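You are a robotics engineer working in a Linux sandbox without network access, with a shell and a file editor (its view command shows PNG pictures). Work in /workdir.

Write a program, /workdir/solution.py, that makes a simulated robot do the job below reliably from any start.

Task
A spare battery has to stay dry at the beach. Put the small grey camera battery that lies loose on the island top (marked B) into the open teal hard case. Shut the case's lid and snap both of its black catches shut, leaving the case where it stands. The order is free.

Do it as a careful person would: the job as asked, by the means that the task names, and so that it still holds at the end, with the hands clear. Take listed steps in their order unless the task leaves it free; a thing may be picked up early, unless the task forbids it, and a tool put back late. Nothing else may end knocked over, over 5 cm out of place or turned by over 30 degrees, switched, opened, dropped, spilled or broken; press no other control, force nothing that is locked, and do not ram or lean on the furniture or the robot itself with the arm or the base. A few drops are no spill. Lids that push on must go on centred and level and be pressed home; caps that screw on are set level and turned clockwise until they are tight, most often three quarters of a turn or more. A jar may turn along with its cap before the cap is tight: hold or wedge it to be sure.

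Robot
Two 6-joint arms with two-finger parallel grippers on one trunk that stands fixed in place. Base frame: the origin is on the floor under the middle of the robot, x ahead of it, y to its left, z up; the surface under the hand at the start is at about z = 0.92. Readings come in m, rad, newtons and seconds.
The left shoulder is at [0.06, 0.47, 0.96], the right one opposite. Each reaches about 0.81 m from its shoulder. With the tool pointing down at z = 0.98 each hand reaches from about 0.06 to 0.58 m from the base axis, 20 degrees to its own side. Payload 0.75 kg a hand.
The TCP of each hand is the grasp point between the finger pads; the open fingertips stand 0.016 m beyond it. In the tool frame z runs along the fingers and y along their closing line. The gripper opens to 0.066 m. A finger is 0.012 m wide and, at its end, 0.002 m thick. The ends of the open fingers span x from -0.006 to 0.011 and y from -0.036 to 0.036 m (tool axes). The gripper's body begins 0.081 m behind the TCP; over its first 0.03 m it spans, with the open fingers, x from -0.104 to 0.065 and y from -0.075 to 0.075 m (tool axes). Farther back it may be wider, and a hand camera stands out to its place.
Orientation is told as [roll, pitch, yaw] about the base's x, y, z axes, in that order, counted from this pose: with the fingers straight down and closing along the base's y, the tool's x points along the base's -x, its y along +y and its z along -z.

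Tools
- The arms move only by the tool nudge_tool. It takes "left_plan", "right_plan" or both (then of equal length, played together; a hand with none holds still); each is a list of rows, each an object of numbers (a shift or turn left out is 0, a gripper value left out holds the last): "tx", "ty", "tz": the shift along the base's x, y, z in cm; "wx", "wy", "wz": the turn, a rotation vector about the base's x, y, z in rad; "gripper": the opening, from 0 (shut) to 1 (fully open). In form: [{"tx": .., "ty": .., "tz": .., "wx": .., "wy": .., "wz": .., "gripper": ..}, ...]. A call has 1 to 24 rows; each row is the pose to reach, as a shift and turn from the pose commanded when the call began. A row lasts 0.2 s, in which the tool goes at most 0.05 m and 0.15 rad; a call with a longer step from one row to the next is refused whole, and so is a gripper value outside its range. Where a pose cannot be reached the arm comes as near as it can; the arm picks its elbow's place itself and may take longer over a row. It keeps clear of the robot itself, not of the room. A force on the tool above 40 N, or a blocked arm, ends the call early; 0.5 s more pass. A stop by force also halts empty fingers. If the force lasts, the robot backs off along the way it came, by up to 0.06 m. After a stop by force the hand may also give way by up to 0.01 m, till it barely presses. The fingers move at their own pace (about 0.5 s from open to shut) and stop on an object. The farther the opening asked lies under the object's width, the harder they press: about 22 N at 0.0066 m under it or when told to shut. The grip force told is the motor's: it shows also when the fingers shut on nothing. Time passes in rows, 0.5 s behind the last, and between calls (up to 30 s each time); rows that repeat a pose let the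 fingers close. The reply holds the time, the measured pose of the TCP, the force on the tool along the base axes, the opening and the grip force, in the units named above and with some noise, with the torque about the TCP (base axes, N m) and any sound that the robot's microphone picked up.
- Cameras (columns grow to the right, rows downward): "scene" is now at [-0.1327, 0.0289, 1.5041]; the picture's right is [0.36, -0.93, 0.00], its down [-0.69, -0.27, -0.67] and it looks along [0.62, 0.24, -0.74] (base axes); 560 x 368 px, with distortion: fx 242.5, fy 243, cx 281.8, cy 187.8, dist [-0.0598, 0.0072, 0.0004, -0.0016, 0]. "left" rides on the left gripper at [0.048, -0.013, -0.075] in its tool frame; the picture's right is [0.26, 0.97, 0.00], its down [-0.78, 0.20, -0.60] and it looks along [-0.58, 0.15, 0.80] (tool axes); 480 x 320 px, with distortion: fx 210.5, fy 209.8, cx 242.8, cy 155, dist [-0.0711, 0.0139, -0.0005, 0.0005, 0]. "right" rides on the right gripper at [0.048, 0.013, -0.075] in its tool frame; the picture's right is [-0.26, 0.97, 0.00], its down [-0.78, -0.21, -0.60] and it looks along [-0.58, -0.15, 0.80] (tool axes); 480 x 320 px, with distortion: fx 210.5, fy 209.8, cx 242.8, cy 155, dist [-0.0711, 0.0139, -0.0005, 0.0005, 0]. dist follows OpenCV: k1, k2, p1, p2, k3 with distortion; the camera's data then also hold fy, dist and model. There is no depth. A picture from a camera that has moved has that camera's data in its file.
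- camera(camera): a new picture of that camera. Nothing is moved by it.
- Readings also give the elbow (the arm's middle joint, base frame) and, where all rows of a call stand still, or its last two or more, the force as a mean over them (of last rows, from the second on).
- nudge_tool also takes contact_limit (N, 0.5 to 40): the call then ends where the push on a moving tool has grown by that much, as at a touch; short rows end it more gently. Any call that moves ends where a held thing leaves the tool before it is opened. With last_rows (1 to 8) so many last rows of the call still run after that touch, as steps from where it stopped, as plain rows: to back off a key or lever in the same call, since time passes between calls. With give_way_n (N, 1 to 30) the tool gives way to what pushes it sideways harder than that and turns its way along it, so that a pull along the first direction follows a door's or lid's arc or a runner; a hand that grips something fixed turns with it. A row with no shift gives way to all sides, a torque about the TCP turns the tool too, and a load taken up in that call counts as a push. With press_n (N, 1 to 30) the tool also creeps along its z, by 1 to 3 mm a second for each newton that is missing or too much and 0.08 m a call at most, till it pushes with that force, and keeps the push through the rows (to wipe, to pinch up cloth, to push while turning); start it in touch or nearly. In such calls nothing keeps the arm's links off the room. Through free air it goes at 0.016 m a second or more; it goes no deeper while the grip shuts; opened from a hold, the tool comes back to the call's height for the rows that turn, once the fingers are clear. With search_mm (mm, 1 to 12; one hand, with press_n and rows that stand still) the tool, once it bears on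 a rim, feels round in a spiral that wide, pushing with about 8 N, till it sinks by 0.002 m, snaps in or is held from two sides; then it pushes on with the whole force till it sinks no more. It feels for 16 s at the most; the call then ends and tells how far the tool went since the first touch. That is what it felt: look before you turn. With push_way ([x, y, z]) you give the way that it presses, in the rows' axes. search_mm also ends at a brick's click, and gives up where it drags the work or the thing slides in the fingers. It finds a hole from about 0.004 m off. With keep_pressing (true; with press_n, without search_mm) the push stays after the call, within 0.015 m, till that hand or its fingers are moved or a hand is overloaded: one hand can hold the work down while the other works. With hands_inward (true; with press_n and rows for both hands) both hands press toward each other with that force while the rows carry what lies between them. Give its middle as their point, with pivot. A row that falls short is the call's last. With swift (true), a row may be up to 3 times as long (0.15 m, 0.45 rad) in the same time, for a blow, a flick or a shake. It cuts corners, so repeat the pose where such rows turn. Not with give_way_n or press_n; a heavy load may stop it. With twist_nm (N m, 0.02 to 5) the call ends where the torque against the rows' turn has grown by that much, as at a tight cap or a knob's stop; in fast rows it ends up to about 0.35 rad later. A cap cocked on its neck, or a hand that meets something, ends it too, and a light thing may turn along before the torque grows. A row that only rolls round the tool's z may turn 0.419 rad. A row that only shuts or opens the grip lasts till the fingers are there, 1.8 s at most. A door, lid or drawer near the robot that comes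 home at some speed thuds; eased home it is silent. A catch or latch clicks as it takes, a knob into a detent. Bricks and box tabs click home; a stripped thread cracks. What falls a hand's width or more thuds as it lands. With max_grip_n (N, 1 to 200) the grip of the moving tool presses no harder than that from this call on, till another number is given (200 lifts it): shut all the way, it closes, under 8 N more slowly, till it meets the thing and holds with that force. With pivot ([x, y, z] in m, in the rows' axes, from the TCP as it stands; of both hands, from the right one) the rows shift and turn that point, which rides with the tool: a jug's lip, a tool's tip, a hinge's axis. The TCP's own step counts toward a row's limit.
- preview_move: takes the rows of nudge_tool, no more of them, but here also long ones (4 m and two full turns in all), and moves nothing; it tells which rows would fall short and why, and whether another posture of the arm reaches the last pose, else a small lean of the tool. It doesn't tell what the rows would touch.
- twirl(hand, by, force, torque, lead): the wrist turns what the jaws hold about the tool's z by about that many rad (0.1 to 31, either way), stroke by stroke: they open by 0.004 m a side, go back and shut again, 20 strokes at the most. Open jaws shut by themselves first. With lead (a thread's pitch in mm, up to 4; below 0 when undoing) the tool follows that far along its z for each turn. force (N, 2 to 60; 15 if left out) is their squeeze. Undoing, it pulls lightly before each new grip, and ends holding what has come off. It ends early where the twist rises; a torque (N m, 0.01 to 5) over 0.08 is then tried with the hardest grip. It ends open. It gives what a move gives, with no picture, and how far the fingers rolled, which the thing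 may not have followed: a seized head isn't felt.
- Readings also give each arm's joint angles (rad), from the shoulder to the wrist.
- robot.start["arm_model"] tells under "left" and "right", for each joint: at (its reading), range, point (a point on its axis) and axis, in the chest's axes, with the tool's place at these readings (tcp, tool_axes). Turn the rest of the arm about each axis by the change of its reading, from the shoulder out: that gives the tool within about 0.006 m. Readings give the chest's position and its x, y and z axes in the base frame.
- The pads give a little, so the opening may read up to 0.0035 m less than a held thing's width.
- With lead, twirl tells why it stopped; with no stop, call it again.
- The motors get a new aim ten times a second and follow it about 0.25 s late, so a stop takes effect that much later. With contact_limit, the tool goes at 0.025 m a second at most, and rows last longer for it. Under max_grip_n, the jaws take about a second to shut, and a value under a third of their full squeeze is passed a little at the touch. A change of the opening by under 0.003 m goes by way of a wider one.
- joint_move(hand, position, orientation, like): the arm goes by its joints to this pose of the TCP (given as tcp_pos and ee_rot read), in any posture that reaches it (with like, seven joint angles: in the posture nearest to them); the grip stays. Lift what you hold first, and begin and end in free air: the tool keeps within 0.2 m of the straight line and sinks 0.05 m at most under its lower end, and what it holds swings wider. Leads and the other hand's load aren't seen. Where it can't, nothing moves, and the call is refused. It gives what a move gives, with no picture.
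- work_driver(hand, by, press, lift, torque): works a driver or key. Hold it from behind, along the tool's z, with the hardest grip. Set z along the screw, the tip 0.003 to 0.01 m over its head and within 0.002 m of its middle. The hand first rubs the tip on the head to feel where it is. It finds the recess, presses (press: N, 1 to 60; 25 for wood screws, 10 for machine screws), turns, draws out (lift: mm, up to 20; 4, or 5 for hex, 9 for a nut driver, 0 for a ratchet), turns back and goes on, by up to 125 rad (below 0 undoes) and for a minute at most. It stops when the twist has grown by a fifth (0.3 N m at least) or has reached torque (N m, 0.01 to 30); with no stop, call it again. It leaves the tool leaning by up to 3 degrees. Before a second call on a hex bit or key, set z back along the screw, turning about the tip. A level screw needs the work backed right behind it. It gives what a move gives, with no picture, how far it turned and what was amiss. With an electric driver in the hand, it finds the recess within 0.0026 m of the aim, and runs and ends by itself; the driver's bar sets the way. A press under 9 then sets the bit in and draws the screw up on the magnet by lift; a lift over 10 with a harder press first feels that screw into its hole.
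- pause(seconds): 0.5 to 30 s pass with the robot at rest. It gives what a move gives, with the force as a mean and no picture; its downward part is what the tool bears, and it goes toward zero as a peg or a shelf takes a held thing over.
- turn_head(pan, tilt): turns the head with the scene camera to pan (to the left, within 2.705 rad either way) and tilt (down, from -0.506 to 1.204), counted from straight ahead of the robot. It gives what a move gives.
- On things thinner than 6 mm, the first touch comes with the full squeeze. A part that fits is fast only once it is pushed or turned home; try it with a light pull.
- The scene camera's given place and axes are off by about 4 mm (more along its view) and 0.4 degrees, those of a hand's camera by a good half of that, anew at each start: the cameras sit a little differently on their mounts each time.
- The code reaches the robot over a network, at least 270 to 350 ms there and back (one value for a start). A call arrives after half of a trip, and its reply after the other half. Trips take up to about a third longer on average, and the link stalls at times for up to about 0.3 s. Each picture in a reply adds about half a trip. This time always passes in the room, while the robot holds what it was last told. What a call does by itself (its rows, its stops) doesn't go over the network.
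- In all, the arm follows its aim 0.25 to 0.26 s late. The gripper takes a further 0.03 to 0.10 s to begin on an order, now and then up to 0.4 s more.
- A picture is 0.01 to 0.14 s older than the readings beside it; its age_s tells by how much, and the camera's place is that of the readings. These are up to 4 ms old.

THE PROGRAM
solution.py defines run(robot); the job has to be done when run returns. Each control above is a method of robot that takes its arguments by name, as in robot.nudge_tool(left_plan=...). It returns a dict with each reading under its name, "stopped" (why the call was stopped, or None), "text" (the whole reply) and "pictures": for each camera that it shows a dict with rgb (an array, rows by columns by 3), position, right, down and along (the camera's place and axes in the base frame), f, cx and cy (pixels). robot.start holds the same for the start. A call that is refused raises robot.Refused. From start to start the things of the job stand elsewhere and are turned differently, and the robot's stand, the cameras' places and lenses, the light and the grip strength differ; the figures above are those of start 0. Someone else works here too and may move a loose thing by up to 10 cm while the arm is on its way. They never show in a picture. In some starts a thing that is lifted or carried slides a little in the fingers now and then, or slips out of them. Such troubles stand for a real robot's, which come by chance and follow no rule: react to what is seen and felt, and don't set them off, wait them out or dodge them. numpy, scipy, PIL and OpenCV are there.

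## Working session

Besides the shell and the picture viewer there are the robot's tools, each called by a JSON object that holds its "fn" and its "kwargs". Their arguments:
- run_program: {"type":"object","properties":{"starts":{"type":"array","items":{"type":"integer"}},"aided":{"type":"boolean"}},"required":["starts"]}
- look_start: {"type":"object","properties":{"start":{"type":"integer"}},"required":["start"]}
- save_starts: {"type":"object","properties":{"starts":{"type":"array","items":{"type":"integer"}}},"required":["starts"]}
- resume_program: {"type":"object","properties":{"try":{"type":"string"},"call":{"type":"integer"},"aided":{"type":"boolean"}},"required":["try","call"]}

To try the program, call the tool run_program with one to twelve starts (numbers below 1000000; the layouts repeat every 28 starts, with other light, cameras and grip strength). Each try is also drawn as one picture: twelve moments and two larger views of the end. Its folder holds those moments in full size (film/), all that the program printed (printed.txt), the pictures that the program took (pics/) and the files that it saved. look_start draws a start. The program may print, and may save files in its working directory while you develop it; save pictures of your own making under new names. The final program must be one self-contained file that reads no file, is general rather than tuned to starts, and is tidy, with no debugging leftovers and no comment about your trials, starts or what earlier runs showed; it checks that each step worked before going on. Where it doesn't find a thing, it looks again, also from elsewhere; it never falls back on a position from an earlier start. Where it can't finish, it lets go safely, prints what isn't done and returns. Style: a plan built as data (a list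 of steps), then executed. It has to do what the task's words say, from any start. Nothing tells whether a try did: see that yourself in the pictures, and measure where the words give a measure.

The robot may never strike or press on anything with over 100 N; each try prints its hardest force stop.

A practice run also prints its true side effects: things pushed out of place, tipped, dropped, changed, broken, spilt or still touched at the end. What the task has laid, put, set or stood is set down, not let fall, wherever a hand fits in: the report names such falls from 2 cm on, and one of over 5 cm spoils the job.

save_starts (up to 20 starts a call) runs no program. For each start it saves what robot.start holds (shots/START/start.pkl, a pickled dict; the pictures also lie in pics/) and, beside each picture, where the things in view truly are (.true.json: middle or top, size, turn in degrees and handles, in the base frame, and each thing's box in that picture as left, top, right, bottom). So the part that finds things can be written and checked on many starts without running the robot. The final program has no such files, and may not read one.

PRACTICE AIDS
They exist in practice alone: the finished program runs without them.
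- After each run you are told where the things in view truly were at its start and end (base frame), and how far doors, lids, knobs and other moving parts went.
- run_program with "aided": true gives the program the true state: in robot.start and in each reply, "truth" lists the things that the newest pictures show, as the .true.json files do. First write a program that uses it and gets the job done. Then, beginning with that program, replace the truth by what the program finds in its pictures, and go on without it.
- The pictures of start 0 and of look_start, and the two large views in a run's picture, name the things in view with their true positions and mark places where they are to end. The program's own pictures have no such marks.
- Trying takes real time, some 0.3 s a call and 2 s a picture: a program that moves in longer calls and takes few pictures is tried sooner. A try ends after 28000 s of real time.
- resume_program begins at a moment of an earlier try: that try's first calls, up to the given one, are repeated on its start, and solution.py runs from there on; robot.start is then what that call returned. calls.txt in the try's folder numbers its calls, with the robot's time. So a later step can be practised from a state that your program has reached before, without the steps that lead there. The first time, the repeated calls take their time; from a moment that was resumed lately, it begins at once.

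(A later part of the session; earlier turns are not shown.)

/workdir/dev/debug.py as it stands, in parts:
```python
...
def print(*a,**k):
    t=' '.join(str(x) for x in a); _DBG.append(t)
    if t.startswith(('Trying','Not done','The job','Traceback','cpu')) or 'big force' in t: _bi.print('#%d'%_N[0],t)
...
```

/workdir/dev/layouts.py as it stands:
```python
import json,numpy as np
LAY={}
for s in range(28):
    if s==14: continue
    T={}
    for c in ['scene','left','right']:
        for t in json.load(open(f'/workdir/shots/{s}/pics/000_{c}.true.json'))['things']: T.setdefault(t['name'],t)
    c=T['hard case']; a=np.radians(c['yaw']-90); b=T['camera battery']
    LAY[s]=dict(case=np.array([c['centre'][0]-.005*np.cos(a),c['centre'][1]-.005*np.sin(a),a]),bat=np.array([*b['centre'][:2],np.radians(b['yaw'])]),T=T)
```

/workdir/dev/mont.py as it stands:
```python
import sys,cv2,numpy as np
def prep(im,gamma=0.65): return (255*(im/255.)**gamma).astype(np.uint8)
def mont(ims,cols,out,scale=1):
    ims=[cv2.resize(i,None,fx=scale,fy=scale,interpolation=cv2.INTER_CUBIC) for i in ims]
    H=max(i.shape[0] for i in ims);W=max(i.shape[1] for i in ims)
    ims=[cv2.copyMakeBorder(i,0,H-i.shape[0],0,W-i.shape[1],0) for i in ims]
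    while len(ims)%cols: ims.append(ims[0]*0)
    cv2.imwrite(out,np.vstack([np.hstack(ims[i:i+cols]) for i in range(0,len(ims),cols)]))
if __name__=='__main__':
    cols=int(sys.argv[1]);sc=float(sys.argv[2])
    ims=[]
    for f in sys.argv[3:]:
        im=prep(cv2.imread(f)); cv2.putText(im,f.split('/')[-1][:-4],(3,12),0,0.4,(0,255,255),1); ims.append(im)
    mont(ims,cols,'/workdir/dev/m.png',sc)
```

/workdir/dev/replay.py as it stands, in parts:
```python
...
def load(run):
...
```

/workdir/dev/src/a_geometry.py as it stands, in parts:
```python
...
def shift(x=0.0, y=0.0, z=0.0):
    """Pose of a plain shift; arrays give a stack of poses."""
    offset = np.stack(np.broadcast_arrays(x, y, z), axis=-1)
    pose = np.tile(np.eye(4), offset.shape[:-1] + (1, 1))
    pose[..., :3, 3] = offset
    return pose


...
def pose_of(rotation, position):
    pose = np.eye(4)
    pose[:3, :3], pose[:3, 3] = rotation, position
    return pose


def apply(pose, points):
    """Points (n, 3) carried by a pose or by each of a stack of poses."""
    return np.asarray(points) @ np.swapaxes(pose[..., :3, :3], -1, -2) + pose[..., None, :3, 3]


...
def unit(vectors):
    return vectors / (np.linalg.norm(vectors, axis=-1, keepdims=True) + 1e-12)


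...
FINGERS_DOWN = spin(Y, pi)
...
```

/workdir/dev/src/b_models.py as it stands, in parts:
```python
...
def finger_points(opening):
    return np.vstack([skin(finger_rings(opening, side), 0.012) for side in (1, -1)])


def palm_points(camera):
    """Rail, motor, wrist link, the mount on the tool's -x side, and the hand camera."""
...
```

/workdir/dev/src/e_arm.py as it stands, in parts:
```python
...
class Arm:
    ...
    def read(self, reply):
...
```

{"fn": "run_program", "kwargs": {"starts": [101,202,303,404,505,606]}}

```text
start 101: the program ran to its end; ended at 220 s after 123 calls; force stops 0; side effects: none; picture: runs/018_start101/film.png
truly, at the start (base frame, m): camera battery middle [0.495, -0.086, 0.929], turned -44.0 degrees; hard case middle [0.533, 0.221, 0.945], turned -1.0 degrees; hard case lid middle [0.534, 0.314, 1.037], turned to 100.4 degrees (shut 0.0, open 120.0); left case catch middle [0.477, 0.134, 0.948], turned to 80.0 degrees (shut 0.0, open 80.0); right case catch middle [0.587, 0.133, 0.948], turned to 80.0 degrees (shut 0.0, open 80.0)
truly, at the end (base frame, m): hard case middle [0.537, 0.217, 0.945], turned 1.0 degrees; hard case lid middle [0.537, 0.221, 0.977], turned to -0.0 degrees (shut 0.0, open 120.0); left case catch middle [0.483, 0.146, 0.969], turned to 0.0 degrees (shut 0.0, open 80.0); right case catch middle [0.593, 0.147, 0.969], turned to 0.1 degrees (shut 0.0, open 80.0); wallet middle [0.543, 0.49, 0.929], turned -76.0 degrees
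truly, parts that move: hard case lid turns from 0 (shut) to 120 (open) degrees: 100.4 at the start, -0 to 100.4 on the way, -0 at the end; left case catch turns from 0 (shut) to 80 (open) degrees: 80 at the start, 0 to 80 on the way, 0 at the end; right case catch turns from 0 (shut) to 80 (open) degrees: 80 at the start, 0.1 to 80 on the way, 0.1 at the end; tripod leg turns from -60 (shut) to 60 (open) degrees: 0 at the start, 0 to 0 on the way, 0 at the end; tripod leg turns from -60 (shut) to 60 (open) degrees: -0 at the start, -0 to -0 on the way, -0 at the end; tripod leg turns from -60 (shut) to 60 (open) degrees: -0 at the start, -0 to -0 on the way, -0 at the end; tripod leg turns from -60 (shut) to 60 (open) degrees: -0 at the start, -0 to -0 on the way, -0 at the end; tripod leg turns from -60 (shut) to 60 (open) degrees: -0 at the start, -0 to -0 on the way, -0 at the end
The job is done.

start 202: the program ran to its end; ended at 254 s after 147 calls; force stops 0; side effects: none; picture: runs/018_start202/film.png
truly, at the start (base frame, m): camera battery middle [0.541, -0.222, 0.929], turned -59.0 degrees; hard case middle [0.457, 0.015, 0.945], turned -145.0 degrees; hard case lid middle [0.51, -0.061, 1.037], turned to 100.4 degrees (shut 0.0, open 120.0); left case catch middle [0.452, 0.119, 0.948], turned to 80.0 degrees (shut 0.0, open 80.0); right case catch middle [0.362, 0.056, 0.948], turned to 80.0 degrees (shut 0.0, open 80.0); tripod leg middle [0.64, -0.357, 0.95], turned to -0.0 degrees (shut -60.0, open 60.0); tripod leg middle [0.672, -0.342, 0.996], turned to -0.0 degrees (shut -60.0, open 60.0); wallet middle [0.6, 0.27, 0.929], turned -76.0 degrees; tripod head middle [0.722, -0.334, 1.132], turned to 12.0 degrees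 (shut -45.0, open 45.0); tripod leg middle [0.705, -0.326, 1.042], turned to -0.0 degrees (shut -60.0, open 60.0)
truly, at the end (base frame, m): hard case middle [0.459, 0.015, 0.945], turned -145.0 degrees; hard case lid middle [0.461, 0.012, 0.977], turned to -0.0 degrees (shut 0.0, open 120.0); left case catch middle [0.465, 0.104, 0.969], turned to 0.0 degrees (shut 0.0, open 80.0); right case catch middle [0.374, 0.041, 0.969], turned to 0.0 degrees (shut 0.0, open 80.0)
truly, parts that move: hard case lid turns from 0 (shut) to 120 (open) degrees: 100.4 at the start, -0 to 100.4 on the way, -0 at the end; left case catch turns from 0 (shut) to 80 (open) degrees: 80 at the start, 0 to 80 on the way, 0 at the end; right case catch turns from 0 (shut) to 80 (open) degrees: 80 at the start, 0 to 80 on the way, 0 at the end; tripod leg turns from -60 (shut) to 60 (open) degrees: -0 at the start, -0 to -0 on the way, -0 at the end; tripod leg turns from -60 (shut) to 60 (open) degrees: -0 at the start, -0 to -0 on the way, -0 at the end; tripod head turns from -45 (shut) to 45 (open) degrees: 12 at the start, 12 to 12 on the way, 12 at the end; tripod leg turns from -60 (shut) to 60 (open) degrees: -0 at the start, -0 to -0 on the way, -0 at the end; tripod leg turns from -60 (shut) to 60 (open) degrees: -0 at the start, -0 to -0 on the way, -0 at the end
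The job is done.

start 303: the program ran to its end; ended at 279 s after 148 calls; force stops 0; side effects: none; picture: runs/018_start303/film.png
truly, at the start (base frame, m): camera battery middle [0.432, -0.141, 0.929], turned 28.0 degrees; hard case middle [0.446, 0.055, 0.945], turned -118.0 degrees; hard case lid middle [0.528, 0.012, 1.037], turned to 100.4 degrees (shut 0.0, open 120.0); left case catch middle [0.393, 0.145, 0.948], turned to 80.0 degrees (shut 0.0, open 80.0); right case catch middle [0.342, 0.047, 0.948], turned to 80.0 degrees (shut 0.0, open 80.0); tripod leg middle [0.64, -0.457, 0.95], turned to -0.0 degrees (shut -60.0, open 60.0); tripod leg middle [0.672, -0.442, 0.996], turned to -0.0 degrees (shut -60.0, open 60.0); tripod leg middle [0.705, -0.426, 1.042], turned to -0.0 degrees (shut -60.0, open 60.0); tripod head middle [0.722, -0.434, 1.132], turned to 12.0 degrees (shut -45.0, open 45.0); wallet middle [0.639, 0.34, 0.929], turned -76.0 degrees; flexible tripod middle [0.73, -0.422, 1.096], turned -90.0 degrees
truly, at the end (base frame, m): hard case middle [0.447, 0.054, 0.945], turned -117.0 degrees; hard case lid middle [0.45, 0.052, 0.977], turned to -0.0 degrees (shut 0.0, open 120.0); left case catch middle [0.41, 0.135, 0.969], turned to 0.0 degrees (shut 0.0, open 80.0); right case catch middle [0.359, 0.037, 0.969], turned to 0.1 degrees (shut 0.0, open 80.0); tripod leg middle [0.64, -0.457, 0.95], turned to -0.0 degrees (shut -60.0, open 60.0); tripod leg middle [0.672, -0.442, 0.996], turned to -0.0 degrees (shut -60.0, open 60.0)
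truly, parts that move: hard case lid turns from 0 (shut) to 120 (open) degrees: 100.4 at the start, -0 to 100.4 on the way, -0 at the end; left case catch turns from 0 (shut) to 80 (open) degrees: 80 at the start, 0 to 80 on the way, 0 at the end; right case catch turns from 0 (shut) to 80 (open) degrees: 80 at the start, 0.1 to 80 on the way, 0.1 at the end; tripod leg turns from -60 (shut) to 60 (open) degrees: -0 at the start, -0 to -0 on the way, -0 at the end; tripod leg turns from -60 (shut) to 60 (open) degrees: -0 at the start, -0 to -0 on the way, -0 at the end; tripod leg turns from -60 (shut) to 60 (open) degrees: -0 at the start, -0 to -0 on the way, -0 at the end; tripod head turns from -45 (shut) to 45 (open) degrees: 12 at the start, 12 to 12 on the way, 12 at the end; tripod leg turns from -60 (shut) to 60 (open) degrees: 0 at the start, 0 to 0 on the way, 0 at the end
The job is done.

start 404: the program ran to its end; ended at 246 s after 132 calls; force stops 0; side effects: none; picture: runs/018_start404/film.png
truly, at the start (base frame, m): camera battery middle [0.565, -0.343, 0.929], turned 72.0 degrees; hard case middle [0.42, -0.053, 0.945], turned 114.0 degrees; hard case lid middle [0.335, -0.09, 1.037], turned to 100.4 degrees (shut 0.0, open 120.0); left case catch middle [0.522, -0.068, 0.948], turned to 80.0 degrees (shut 0.0, open 80.0); right case catch middle [0.478, 0.032, 0.948], turned to 80.0 degrees (shut 0.0, open 80.0)
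truly, at the end (base frame, m): hard case middle [0.421, -0.053, 0.945], turned 113.0 degrees; hard case lid middle [0.418, -0.054, 0.977], turned to -0.0 degrees (shut 0.0, open 120.0); left case catch middle [0.508, -0.076, 0.969], turned to 0.1 degrees (shut 0.0, open 80.0); right case catch middle [0.464, 0.025, 0.969], turned to 0.0 degrees (shut 0.0, open 80.0)
truly, parts that move: hard case lid turns from 0 (shut) to 120 (open) degrees: 100.4 at the start, -0 to 100.4 on the way, -0 at the end; left case catch turns from 0 (shut) to 80 (open) degrees: 80 at the start, 0.1 to 80 on the way, 0.1 at the end; right case catch turns from 0 (shut) to 80 (open) degrees: 80 at the start, 0 to 80 on the way, 0 at the end; tripod leg turns from -60 (shut) to 60 (open) degrees: -0 at the start, -0 to -0 on the way, -0 at the end; tripod leg turns from -60 (shut) to 60 (open) degrees: -0 at the start, -0 to -0 on the way, -0 at the end; tripod leg turns from -60 (shut) to 60 (open) degrees: -0 at the start, -0 to -0 on the way, -0 at the end; tripod leg turns from -60 (shut) to 60 (open) degrees: -0 at the start, -0 to -0 on the way, -0 at the end; tripod head turns from -45 (shut) to 45 (open) degrees: 12 at the start, 12 to 12 on the way, 12 at the end
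Trying to put the battery into the case: the battery is not where it was.
The job is done.

start 505: the program ran to its end; ended at 224 s after 126 calls; force stops 0; side effects: none; picture: runs/018_start505/film.png
truly, at the start (base frame, m): camera battery middle [0.436, -0.179, 0.929], turned 140.0 degrees; hard case middle [0.346, 0.05, 0.945], turned -69.0 degrees; hard case lid middle [0.433, 0.084, 1.037], turned to 100.4 degrees (shut 0.0, open 120.0); left case catch middle [0.245, 0.069, 0.948], turned to 80.0 degrees (shut 0.0, open 80.0); right case catch middle [0.285, -0.033, 0.948], turned to 80.0 degrees (shut 0.0, open 80.0); wallet middle [0.528, 0.34, 0.929], turned -76.0 degrees; tripod leg middle [0.64, -0.457, 0.95], turned to -0.0 degrees (shut -60.0, open 60.0); tripod leg middle [0.672, -0.442, 0.996], turned to -0.0 degrees (shut -60.0, open 60.0); tripod leg middle [0.705, -0.426, 1.042], turned to -0.0 degrees (shut -60.0, open 60.0); tripod head middle [0.722, -0.434, 1.132], turned to 12.0 degrees (shut -45.0, open 45.0); flexible tripod middle [0.73, -0.422, 1.096], turned -90.0 degrees
truly, at the end (base frame, m): hard case middle [0.347, 0.05, 0.945], turned -69.0 degrees; hard case lid middle [0.351, 0.052, 0.977], turned to -0.0 degrees (shut 0.0, open 120.0); left case catch middle [0.262, 0.076, 0.969], turned to 0.0 degrees (shut 0.0, open 80.0); right case catch middle [0.302, -0.027, 0.969], turned to 0.0 degrees (shut 0.0, open 80.0); wallet middle [0.528, 0.34, 0.929], turned -76.0 degrees; tripod leg middle [0.64, -0.457, 0.95], turned to -0.0 degrees (shut -60.0, open 60.0)
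truly, parts that move: hard case lid turns from 0 (shut) to 120 (open) degrees: 100.4 at the start, -0 to 100.4 on the way, -0 at the end; left case catch turns from 0 (shut) to 80 (open) degrees: 80 at the start, 0 to 80 on the way, 0 at the end; right case catch turns from 0 (shut) to 80 (open) degrees: 80 at the start, 0 to 80 on the way, 0 at the end; tripod leg turns from -60 (shut) to 60 (open) degrees: -0 at the start, -0 to -0 on the way, -0 at the end; tripod leg turns from -60 (shut) to 60 (open) degrees: -0 at the start, -0 to -0 on the way, -0 at the end; tripod leg turns from -60 (shut) to 60 (open) degrees: -0 at the start, -0 to -0 on the way, -0 at the end; tripod head turns from -45 (shut) to 45 (open) degrees: 12 at the start, 12 to 12 on the way, 12 at the end; tripod leg turns from -60 (shut) to 60 (open) degrees: 0 at the start, 0 to 0 on the way, 0 at the end
The job is done.

start 606: the program ran to its end; ended at 211 s after 125 calls; force stops 0; side effects: none; picture: runs/018_start606/film.png
truly, at the start (base frame, m): camera battery middle [0.483, -0.208, 0.929], turned -140.0 degrees; hard case middle [0.413, 0.065, 0.945], turned -69.0 degrees; hard case lid middle [0.5, 0.099, 1.037], turned to 100.4 degrees (shut 0.0, open 120.0); left case catch middle [0.312, 0.084, 0.948], turned to 80.0 degrees (shut 0.0, open 80.0); right case catch middle [0.352, -0.018, 0.948], turned to 80.0 degrees (shut 0.0, open 80.0); wallet middle [0.6, 0.4, 0.929], turned -76.0 degrees; tripod leg middle [0.64, -0.357, 0.95], turned to -0.0 degrees (shut -60.0, open 60.0); tripod leg middle [0.672, -0.342, 0.996], turned to -0.0 degrees (shut -60.0, open 60.0); tripod head middle [0.722, -0.334, 1.132], turned to 12.0 degrees (shut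 -45.0, open 45.0); tripod leg middle [0.705, -0.326, 1.042], turned to -0.0 degrees (shut -60.0, open 60.0)
truly, at the end (base frame, m): hard case middle [0.414, 0.063, 0.945], turned -69.0 degrees; hard case lid middle [0.418, 0.064, 0.977], turned to -0.0 degrees (shut 0.0, open 120.0); left case catch middle [0.329, 0.089, 0.969], turned to 0.0 degrees (shut 0.0, open 80.0); right case catch middle [0.368, -0.014, 0.969], turned to 0.0 degrees (shut 0.0, open 80.0); wallet middle [0.6, 0.4, 0.929], turned -76.0 degrees
truly, parts that move: hard case lid turns from 0 (shut) to 120 (open) degrees: 100.4 at the start, -0 to 100.4 on the way, -0 at the end; left case catch turns from 0 (shut) to 80 (open) degrees: 80 at the start, 0 to 80 on the way, 0 at the end; right case catch turns from 0 (shut) to 80 (open) degrees: 80 at the start, 0 to 80 on the way, 0 at the end; tripod leg turns from -60 (shut) to 60 (open) degrees: -0 at the start, -0 to -0 on the way, -0 at the end; tripod leg turns from -60 (shut) to 60 (open) degrees: -0 at the start, -0 to -0 on the way, -0 at the end; tripod head turns from -45 (shut) to 45 (open) degrees: 12 at the start, 12 to 12 on the way, 12 at the end; tripod leg turns from -60 (shut) to 60 (open) degrees: -0 at the start, -0 to -0 on the way, -0 at the end; tripod leg turns from -60 (shut) to 60 (open) degrees: 0 at the start, 0 to 0 on the way, 0 at the end
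The job is done.
```

```bash
cd /workdir; cp solution.py dev/final_018.py; ls runs/018_start404/pics/*.png | sed -n 6,11p | xargs python3 dev/mont.py 3 1.0; head -20 runs/018_start404/calls.txt | cut -c1-110
```

```text
1 2.3 s nudge_tool
2 3.3 s nudge_tool
3 6.8 s nudge_tool
4 9.4 s nudge_tool
5 9.8 s camera
6 10.2 s camera
7 11.8 s turn_head
8 12.1 s camera
9 23.5 s nudge_tool
10 27.0 s nudge_tool
11 27.3 s camera
12 29.5 s nudge_tool
13 31.0 s nudge_tool
14 36.0 s nudge_tool
15 37.2 s nudge_tool
16 37.5 s camera
17 49.0 s nudge_tool
18 51.6 s nudge_tool
19 51.9 s camera
20 54.5 s nudge_tool
```

View /workdir/dev/m.png

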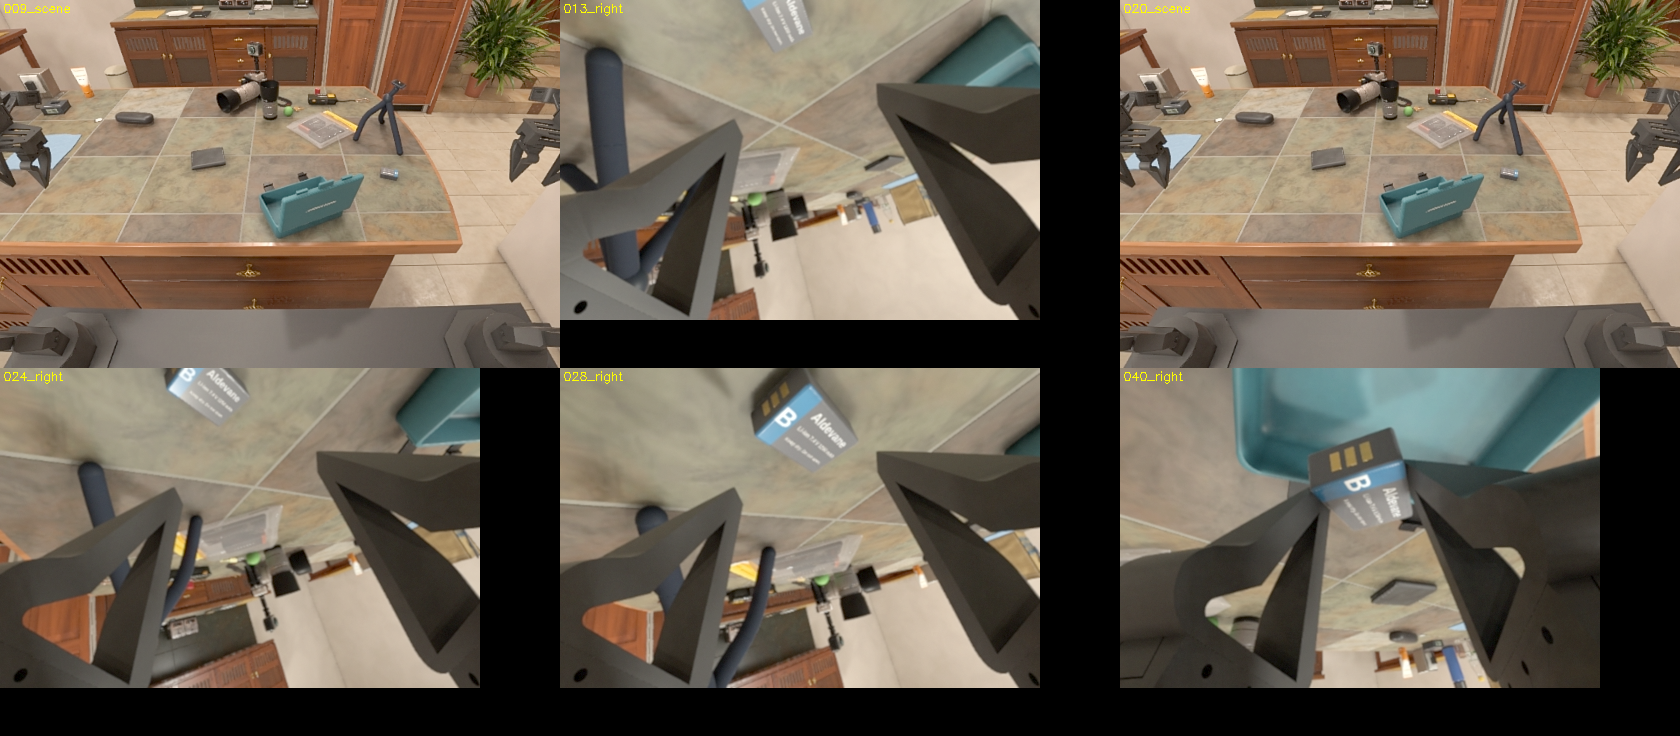

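```bash
cd /workdir; cat > /tmp/tr.py <<'E'
exec(open('/workdir/dev/replay.py').read())
from layouts import LAY
import json
# tripod geometry from one run
LOG,_=pickle.load(open('/workdir/runs/015_start11/log.pkl','rb'))
best=max((r.get('truth') or [] for _,_,_,r,_ in LOG),key=lambda tr:sum('tripod' in t['name'] for t in tr))
for t in best:
    if 'tripod' in t['name']: print(t['name'],t['centre'],t.get('size'))
for run in sorted(glob.glob('/workdir/runs/01[567]_*')):
    s=int(run.split('start')[1]); LOG,_=pickle.load(open(run+'/log.pkl','rb'))
    hub=None; segs={}
    for n,name,k,r,v in LOG:
        for t in r.get('truth') or []:
            if t['name']=='flexible tripod': hub=np.array(t['centre'])
            if 'tripod' in t['name']: segs[tuple(np.round(t['centre'],2))]=t['centre']
    b=[np.array(t['centre'][:2]) for n,name,k,r,v in LOG[:12] for t in r.get('truth') or [] if t['name']=='camera battery']
    dm=np.linalg.norm(b[-1]-LAY[s]['bat'][:2])*1e3 if b else -1
    S=np.array(list(segs.values())); low=S[S[:,2]<.96]
    if hub is not None and len(low): S=np.vstack([S,low+.023*unit(low-hub)])
    m=(9,0)
    for n,name,k,r,v in LOG:
        if name!='nudge_tool' or 'right_plan' not in k: continue
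        P=pose_of(Rotation.from_euler('xyz',r['right_ee_rot']).as_matrix(),r['right_tcp_pos'])@FINGERS_DOWN
        pts=apply(P,np.vstack([finger_points(r['right_grip_width']),palm_points(shift(.048,.013,-.075))]))
        m=min(m,(np.linalg.norm(pts[:,None]-S,axis=2).min()-.011,n))
    print(s,'hub',None if hub is None else hub[:2].round(2).tolist(),'gap %.0f #%d'%(m[0]*1e3,m[1]),'moved %.0f'%dm,end=' | ')
E
python3 /tmp/tr.py | cut -c1-2500 | head -30
```

```text
tripod leg [0.64, -0.257, 0.95] None
tripod leg [0.672, -0.242, 0.996] None
tripod leg [0.705, -0.226, 1.042] None
tripod leg [0.73, -0.152, 1.002] None
tripod leg [0.719, -0.132, 0.952] None
tripod leg [0.732, -0.185, 1.046] None
flexible tripod [0.73, -0.222, 1.096] [0.048, 0.037, 0.071]
tripod head [0.722, -0.234, 1.132] None
tripod leg [0.752, -0.221, 1.039] None
tripod leg [0.784, -0.229, 0.991] None
0 hub [0.73, -0.42] gap 373 #4 moved 0 | 10 hub [0.78, -0.57] gap 218 #18 moved 0 | 11 hub [0.73, -0.22] gap 126 #18 moved 0 | 3 hub None gap 288 #96 moved 0 | 5 hub [0.73, -0.42] gap 203 #26 moved 0 | 7 hub None gap 341 #19 moved 0 | 8 hub [0.73, -0.52] gap 283 #19 moved 0 | 9 hub [0.83, -0.62] gap 235 #20 moved 0 | 12 hub [0.78, -0.37] gap 69 #18 moved 0 | 13 hub [0.83, -0.32] gap 219 #19 moved 0 | 15 hub [0.78, -0.37] gap 192 #67 moved 0 | 16 hub [0.83, -0.37] gap 258 #18 moved 0 | 17 hub [0.78, -0.27] gap 446 #4 moved 0 | 18 hub [0.73, -0.32] gap 150 #18 moved 0 | 19 hub [0.83, -0.37] gap 70 #19 moved 0 | 20 hub [0.83, -0.32] gap 260 #20 moved 0 | 21 hub [0.78, -0.32] gap 209 #18 moved 0 | 22 hub [0.78, -0.32] gap 295 #19 moved 0 | 23 hub [0.73, -0.42] gap 204 #64 moved 0 | 24 hub [0.78, -0.47] gap 270 #17 moved 0 | 25 hub [0.73, -0.32] gap 384 #4 moved 0 | 26 hub [0.73, -0.42] gap 206 #19 moved 0 | 27 hub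 [0.73, -0.32] gap 134 #19 moved 0 | 
```

```bash
cd /workdir && ls && ls dev dev/src && wc -l dev/src/*.py && cat dev/build.sh && ls runs | tail -5
```

```text
__pycache__
dev
pics
runs
shots
solution.py
start0
dev:
D22.pkl
build.sh
debug.py
e1.py
e2.py
e3.py
e4.py
e5.py
e6.py
final_018.py
fingercal.py
fit0.py
good_015.py
grid.py
layouts.py
lib0.py
m.png
mont.py
moves.py
replay.py
sheet0.png
sheet1.png
sheet2.png
showlog.py
src
sub.py
tab.py
tp.py
tv.py
x22.pkl

dev/src:
a_geometry.py
b_models.py
c_vision.py
d_planning.py
e_arm.py
f_job.py
  144 dev/src/a_geometry.py
  135 dev/src/b_models.py
  375 dev/src/c_vision.py
  290 dev/src/d_planning.py
  149 dev/src/e_arm.py
  362 dev/src/f_job.py
 1455 total
#!/bin/bash
cd /workdir; cat dev/src/*.py > solution.py
[ "$1" = final ] || cat dev/debug.py >> solution.py
python3 -m py_compile solution.py && wc -l solution.py
018_start202
018_start303
018_start404
018_start505
018_start606
```

```bash
cd /workdir && cat dev/src/a_geometry.py dev/src/b_models.py
```

```text
"""Put the spare camera battery into the hard case, shut the lid and snap both catches.

The case and the battery are found by fitting models of them to the pictures. Each move is
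chosen from many hand poses by reach and clearance, aimed with the hand's own camera, and
checked afterwards. Poses are 4 x 4 matrices in the base frame; units are m, rad and N.
"""
from copy import deepcopy
from dataclasses import dataclass
from functools import cache
from itertools import product
from math import pi, radians

import cv2
import numpy as np
from scipy import ndimage
from scipy.optimize import minimize
from scipy.spatial import ConvexHull
from scipy.spatial.transform import Rotation

X, Y, Z = 0, 1, 2
TABLE = 0.92


class Setback(Exception):
    """A step did not go as planned; the message says how."""


# ---------------------------------------------------------------------------- geometry

def shift(x=0.0, y=0.0, z=0.0):
    """Pose of a plain shift; arrays give a stack of poses."""
    offset = np.stack(np.broadcast_arrays(x, y, z), axis=-1)
    pose = np.tile(np.eye(4), offset.shape[:-1] + (1, 1))
    pose[..., :3, 3] = offset
    return pose


def spin(axis, angle):
    """Pose of a turn about one axis; an array gives a stack of poses."""
    pose = np.tile(np.eye(4), np.shape(angle) + (1, 1))
    i, j = (axis + 1) % 3, (axis + 2) % 3
    pose[..., i, i] = pose[..., j, j] = np.cos(angle)
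    pose[..., j, i] = np.sin(angle)
    pose[..., i, j] = -np.sin(angle)
    return pose


def pose_of(rotation, position):
    pose = np.eye(4)
    pose[:3, :3], pose[:3, 3] = rotation, position
    return pose


def apply(pose, points):
    """Points (n, 3) carried by a pose or by each of a stack of poses."""
    return np.asarray(points) @ np.swapaxes(pose[..., :3, :3], -1, -2) + pose[..., None, :3, 3]


def difference(start, end):
    """Shift and rotation vector from one pose to another, along the base's axes."""
    turn = Rotation.from_matrix(end[..., :3, :3] @ np.swapaxes(start[..., :3, :3], -1, -2))
    return end[..., :3, 3] - start[..., :3, 3], turn.as_rotvec()


def apart(start, end):
    return np.linalg.norm(end[:3, 3] - start[:3, 3])


def unit(vectors):
    return vectors / (np.linalg.norm(vectors, axis=-1, keepdims=True) + 1e-12)


def grid(*values):
    """Every combination of the given values, as one array for each argument."""
    return np.array(list(product(*values)), dtype=float).T


def degrees_from(first, last, step):
    return np.radians(np.arange(first, last + 1e-6, step))


inverse = np.linalg.inv
FINGERS_DOWN = spin(Y, pi)


def leaning(heading, lean, roll=0.0):
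    """Tool axes with the fingers leaning toward a heading, then rolled about themselves."""
    return spin(Z, heading) @ spin(Y, -lean) @ FINGERS_DOWN @ spin(Z, roll)


def ring(x0, x1, y0, y1, z, radius=0.0, inset=0.0):
    """Corners of a level rectangle, rounded if a radius is given."""
    middles = [(x1 - radius, y1 - radius), (x0 + radius, y1 - radius),
               (x0 + radius, y0 + radius), (x1 - radius, y0 + radius)]
    arc = np.linspace(0, pi / 2, 4 if radius else 1)
    return np.array([(x + (radius - inset) * np.cos(a), y + (radius - inset) * np.sin(a), z)
                     for k, (x, y) in enumerate(middles) for a in arc + k * pi / 2])


def block(x0, x1, y0, y1, z0, z1):
    return [ring(x0, x1, y0, y1, z0), ring(x0, x1, y0, y1, z1)]


def edge_dots(rings, spacing):
    """Dots along the edges of a solid made of stacked rings, and the edges' directions."""
    edges = [pair for r in rings for pair in zip(r, np.roll(r, -1, axis=0))]
    edges += [pair for low, high in zip(rings, rings[1:]) for pair in zip(low, high)]
    dots, ways = [], []
    for a, b in edges:
        count = max(1, round(np.linalg.norm(b - a) / spacing))
        dots += [a + (b - a) * (k + 0.5) / count for k in range(count)]
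        ways += [unit(b - a)] * count
    return np.array(dots), np.array(ways)


def skin(rings, spacing):
    """Corners and edge dots of a solid: the points that stand for it in clearance checks."""
    return np.vstack(rings + [edge_dots(rings, spacing)[0]])


class Piece:
    """A convex solid of one colour that rides on one link of a thing."""

    def __init__(self, link, colour, rings):
        self.link, self.colour, self.corners = link, colour, np.vstack(rings)
        self.faces = np.unique(ConvexHull(self.corners).equations.round(7), axis=0)
        self.dots, self.ways = edge_dots(rings, 0.003)

    def first_hit(self, origin, rays):
        """How far each ray goes until it enters the piece; infinite where it misses."""
        slope = rays @ self.faces[:, :3].T + 1e-12
        reach = -(self.faces[:, :3] @ origin + self.faces[:, 3]) / slope
        enter = np.where(slope < 0, reach, 0.0).max(axis=1)
        leave = np.where(slope > 0, reach, np.inf).min(axis=1)
        return np.where(enter < leave, enter, np.inf)


def box_distance(points, pose, bounds):
    """Distance from points to a box (x0, x1, y0, y1, z0, z1) at a pose; below 0 inside."""
    local = (points - pose[:3, 3]) @ pose[:3, :3]
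    beyond = np.maximum(np.array(bounds[::2]) - local, local - np.array(bounds[1::2]))
    return np.linalg.norm(np.maximum(beyond, 0), axis=-1) + np.minimum(beyond.max(axis=-1), 0)


# ---------------------------------------------------------------------------- the things
# The case's own frame stands on the table under the tray's middle, with x toward the catches.

NOTHING, TEAL, BLACK = 0, 1, 2
TRAY, LID = 0, 1
CATCHES = (2, 3)
CATCH_Y = {2: -0.055, 3: 0.055}
HINGE = shift(-0.068, 0, 0.05)
CATCH_PIVOT = shift(0.0705, 0, 0.028)
LID_LENGTH, LID_THICKNESS, LID_TOP = 0.132, 0.015, 0.065
TRAY_FLOOR = 0.004
CATCH_LENGTH, CATCH_BACK = 0.046, 0.007
OPEN_LID, OPEN_CATCH = radians(100), radians(80)

CASE_PIECES = [
    Piece(TRAY, TEAL, [ring(-0.0646, 0.0646, -0.0996, 0.0996, z, 0.012, inset)
                       for z, inset in ((0, 0.003), (0.003, 0), (0.049, 0))]),
    Piece(LID, TEAL, [ring(0.003, LID_LENGTH, -0.0996, 0.0996, z, 0.005, inset)
                      for z, inset in ((0.002, 0), (0.012, 0), (0.0142, 0.002))]),
    Piece(LID, BLACK, block(0.0084, 0.1255, -0.094, 0.094, 0.0014, 0.004)),
    Piece(LID, TEAL, block(0.13, 0.147, -0.018, 0.018, 0.005, 0.010))]
for _link, _y in CATCH_Y.items():
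    CASE_PIECES += [
        Piece(LID, TEAL, block(0.13, 0.139, _y - 0.013, _y + 0.013, 0.001, 0.007)),
        Piece(TRAY, TEAL, block(0.06, 0.075, _y - 0.020, _y - 0.015, 0.022, 0.034)),
        Piece(TRAY, TEAL, block(0.06, 0.075, _y + 0.015, _y + 0.020, 0.022, 0.034)),
        Piece(_link, BLACK, block(0.003, 0.0065, -0.014, 0.014, -0.003, 0.0335)),
        Piece(_link, BLACK, block(-0.0045, 0.0065, -0.014, 0.014, 0.0302, 0.0335)),
        Piece(_link, BLACK, block(0.0035, 0.0065, -0.010, 0.010, 0.0335, CATCH_LENGTH))]

CASE_BOXES = {
    TRAY: [(-0.067, -0.060, -0.1, 0.1, 0, 0.05), (0.060, 0.065, -0.1, 0.1, 0, 0.05),
           (-0.065, 0.065, -0.1, -0.095, 0, 0.05), (-0.065, 0.065, 0.095, 0.1, 0, 0.05)],
    LID: [(0, LID_LENGTH, -0.1, 0.1, 0, LID_THICKNESS), (0.13, 0.139, -0.068, 0.068, 0, 0.007),
          (0.13, 0.147, -0.018, 0.018, 0.005, 0.010)],
    **{link: [(-0.004, CATCH_BACK, -0.014, 0.014, -0.003, CATCH_LENGTH)] for link in CATCHES}}

TABLE_BOX = (shift(z=TABLE), (-2, 2, -2, 2, -1, 0))
BATTERY_SIZE = np.array([0.052, 0.036, 0.018])
BATTERY_POINTS = skin(block(*np.outer(BATTERY_SIZE, [-0.5, 0.5]).ravel()), 0.018)


@dataclass
class Case:
    """Where the case stands (x, y, heading) and the angles of its lid and two catches."""
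    values: np.ndarray

    @property
    def pose(self):
        return shift(*self.values[:2], TABLE) @ spin(Z, self.values[2])

    def angle(self, link):
        return self.values[2 + link]

    def with_angle(self, link, angle):
        values = self.values.copy()
        values[2 + link] = angle
        return Case(values)

    def links(self):
        tray = self.pose
        return [tray, tray @ HINGE @ spin(Y, -self.angle(LID))] + [
            tray @ shift(y=CATCH_Y[link]) @ CATCH_PIVOT @ spin(Y, self.angle(link))
            for link in CATCHES]

    def boxes(self, without=()):
        return [(pose, bounds) for link, pose in enumerate(self.links())
                if link not in without for bounds in CASE_BOXES[link]]


# ---------------------------------------------------------------------------- the robot's body

UPPER_ARM, FOREARM, WRIST_TO_TCP, ELBOW_BEND = 0.3059, 0.3, 0.1997, 0.196
JOINT_LOW = np.array([-2.0, -1.7, 0.47, -2.95, 0.15, -2.95])
JOINT_HIGH = np.array([2.0, 1.15, 2.9, 2.95, 2.15, 2.95])
FULL_OPENING = 0.066
TIP = np.array([0.0037, 0.0, 0.0157])


def tool_pose(shoulder, joints):
    """The tool's pose at these joint angles (waist to wrist roll, counted as on the right arm)."""
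    waist, upper, elbow, twist, wrist, roll = np.moveaxis(joints, -1, 0)
    return (shift(*shoulder) @ spin(Z, waist) @ spin(Y, upper + ELBOW_BEND) @ shift(z=UPPER_ARM)
            @ spin(Y, elbow - ELBOW_BEND) @ shift(z=FOREARM) @ spin(Z, twist) @ spin(Y, wrist)
            @ spin(Z, roll) @ shift(z=WRIST_TO_TCP))


def joint_angles(shoulder, pose):
    """The elbow-up joint angles for a tool pose; out of reach, those of the stretched arm."""
    to_wrist = pose[..., :3, 3] - WRIST_TO_TCP * pose[..., :3, 2] - shoulder
    x, y, z = np.moveaxis(to_wrist, -1, 0)
    cosine = (x * x + y * y + z * z - UPPER_ARM ** 2 - FOREARM ** 2) / (2 * UPPER_ARM * FOREARM)
    bend, waist = np.arccos(np.clip(cosine, -1, 1)), np.arctan2(y, x)
    upper = np.arctan2(np.hypot(x, y), z) - np.arctan2(FOREARM * np.sin(bend),
                                                       UPPER_ARM + FOREARM * np.cos(bend))
    rest = spin(Y, -upper - bend) @ spin(Z, -waist) @ pose
    return np.stack([waist, upper - ELBOW_BEND, bend + ELBOW_BEND,
                     np.arctan2(rest[..., 1, 2], rest[..., 0, 2]),
                     np.arccos(np.clip(rest[..., 2, 2], -1, 1)),
                     np.arctan2(rest[..., 2, 1], -rest[..., 2, 0])], axis=-1)


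def arm_balls(shoulder, joints):
    """Middles of the balls, ARM_RADIUS wide, that stand for the upper arm and the forearm."""
    waist, upper, elbow = np.moveaxis(joints, -1, 0)[:3]
    root = shift(*shoulder) @ spin(Z, waist) @ spin(Y, upper + ELBOW_BEND)
    bent = root @ shift(z=UPPER_ARM) @ spin(Y, elbow - ELBOW_BEND)
    return np.concatenate([apply(root, np.outer([0.2, 0.25], [0, 0, 1])),
                           apply(bent, np.outer(np.linspace(0, FOREARM, 11), [0, 0, 1]))], axis=-2)


ARM_RADIUS = 0.035


def finger_rings(opening, side):
    """Cross sections of one finger in the tool frame, from its tip to its root."""
    sections = ((0.0157, -0.0013, 0.0088, 0, 0.0015), (-0.06, -0.0245, 0.026, 0.005, 0.032),
                (-0.081, -0.022, 0.022, 0.003, 0.03))
    return [ring(x0, x1, side * (opening / 2 + y0), side * (opening / 2 + y1), z)
            for z, x0, x1, y0, y1 in sections]


def finger_points(opening):
    return np.vstack([skin(finger_rings(opening, side), 0.012) for side in (1, -1)])


def palm_points(camera):
    """Rail, motor, wrist link, the mount on the tool's -x side, and the hand camera."""
    blocks = (block(-0.023, 0.023, -0.075, 0.075, -0.111, -0.081),
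              block(-0.04, 0.022, -0.035, 0.035, -0.2, -0.111),
              [ring(-0.112, -0.06, -0.025, 0.025, -0.104), ring(-0.1, -0.04, -0.025, 0.025, -0.15)])
    housing = apply(camera, skin(block(-0.011, 0.011, -0.011, 0.011, -0.022, 0), 0.02))
    return np.vstack([skin(rings, 0.025) for rings in blocks] + [housing])
```

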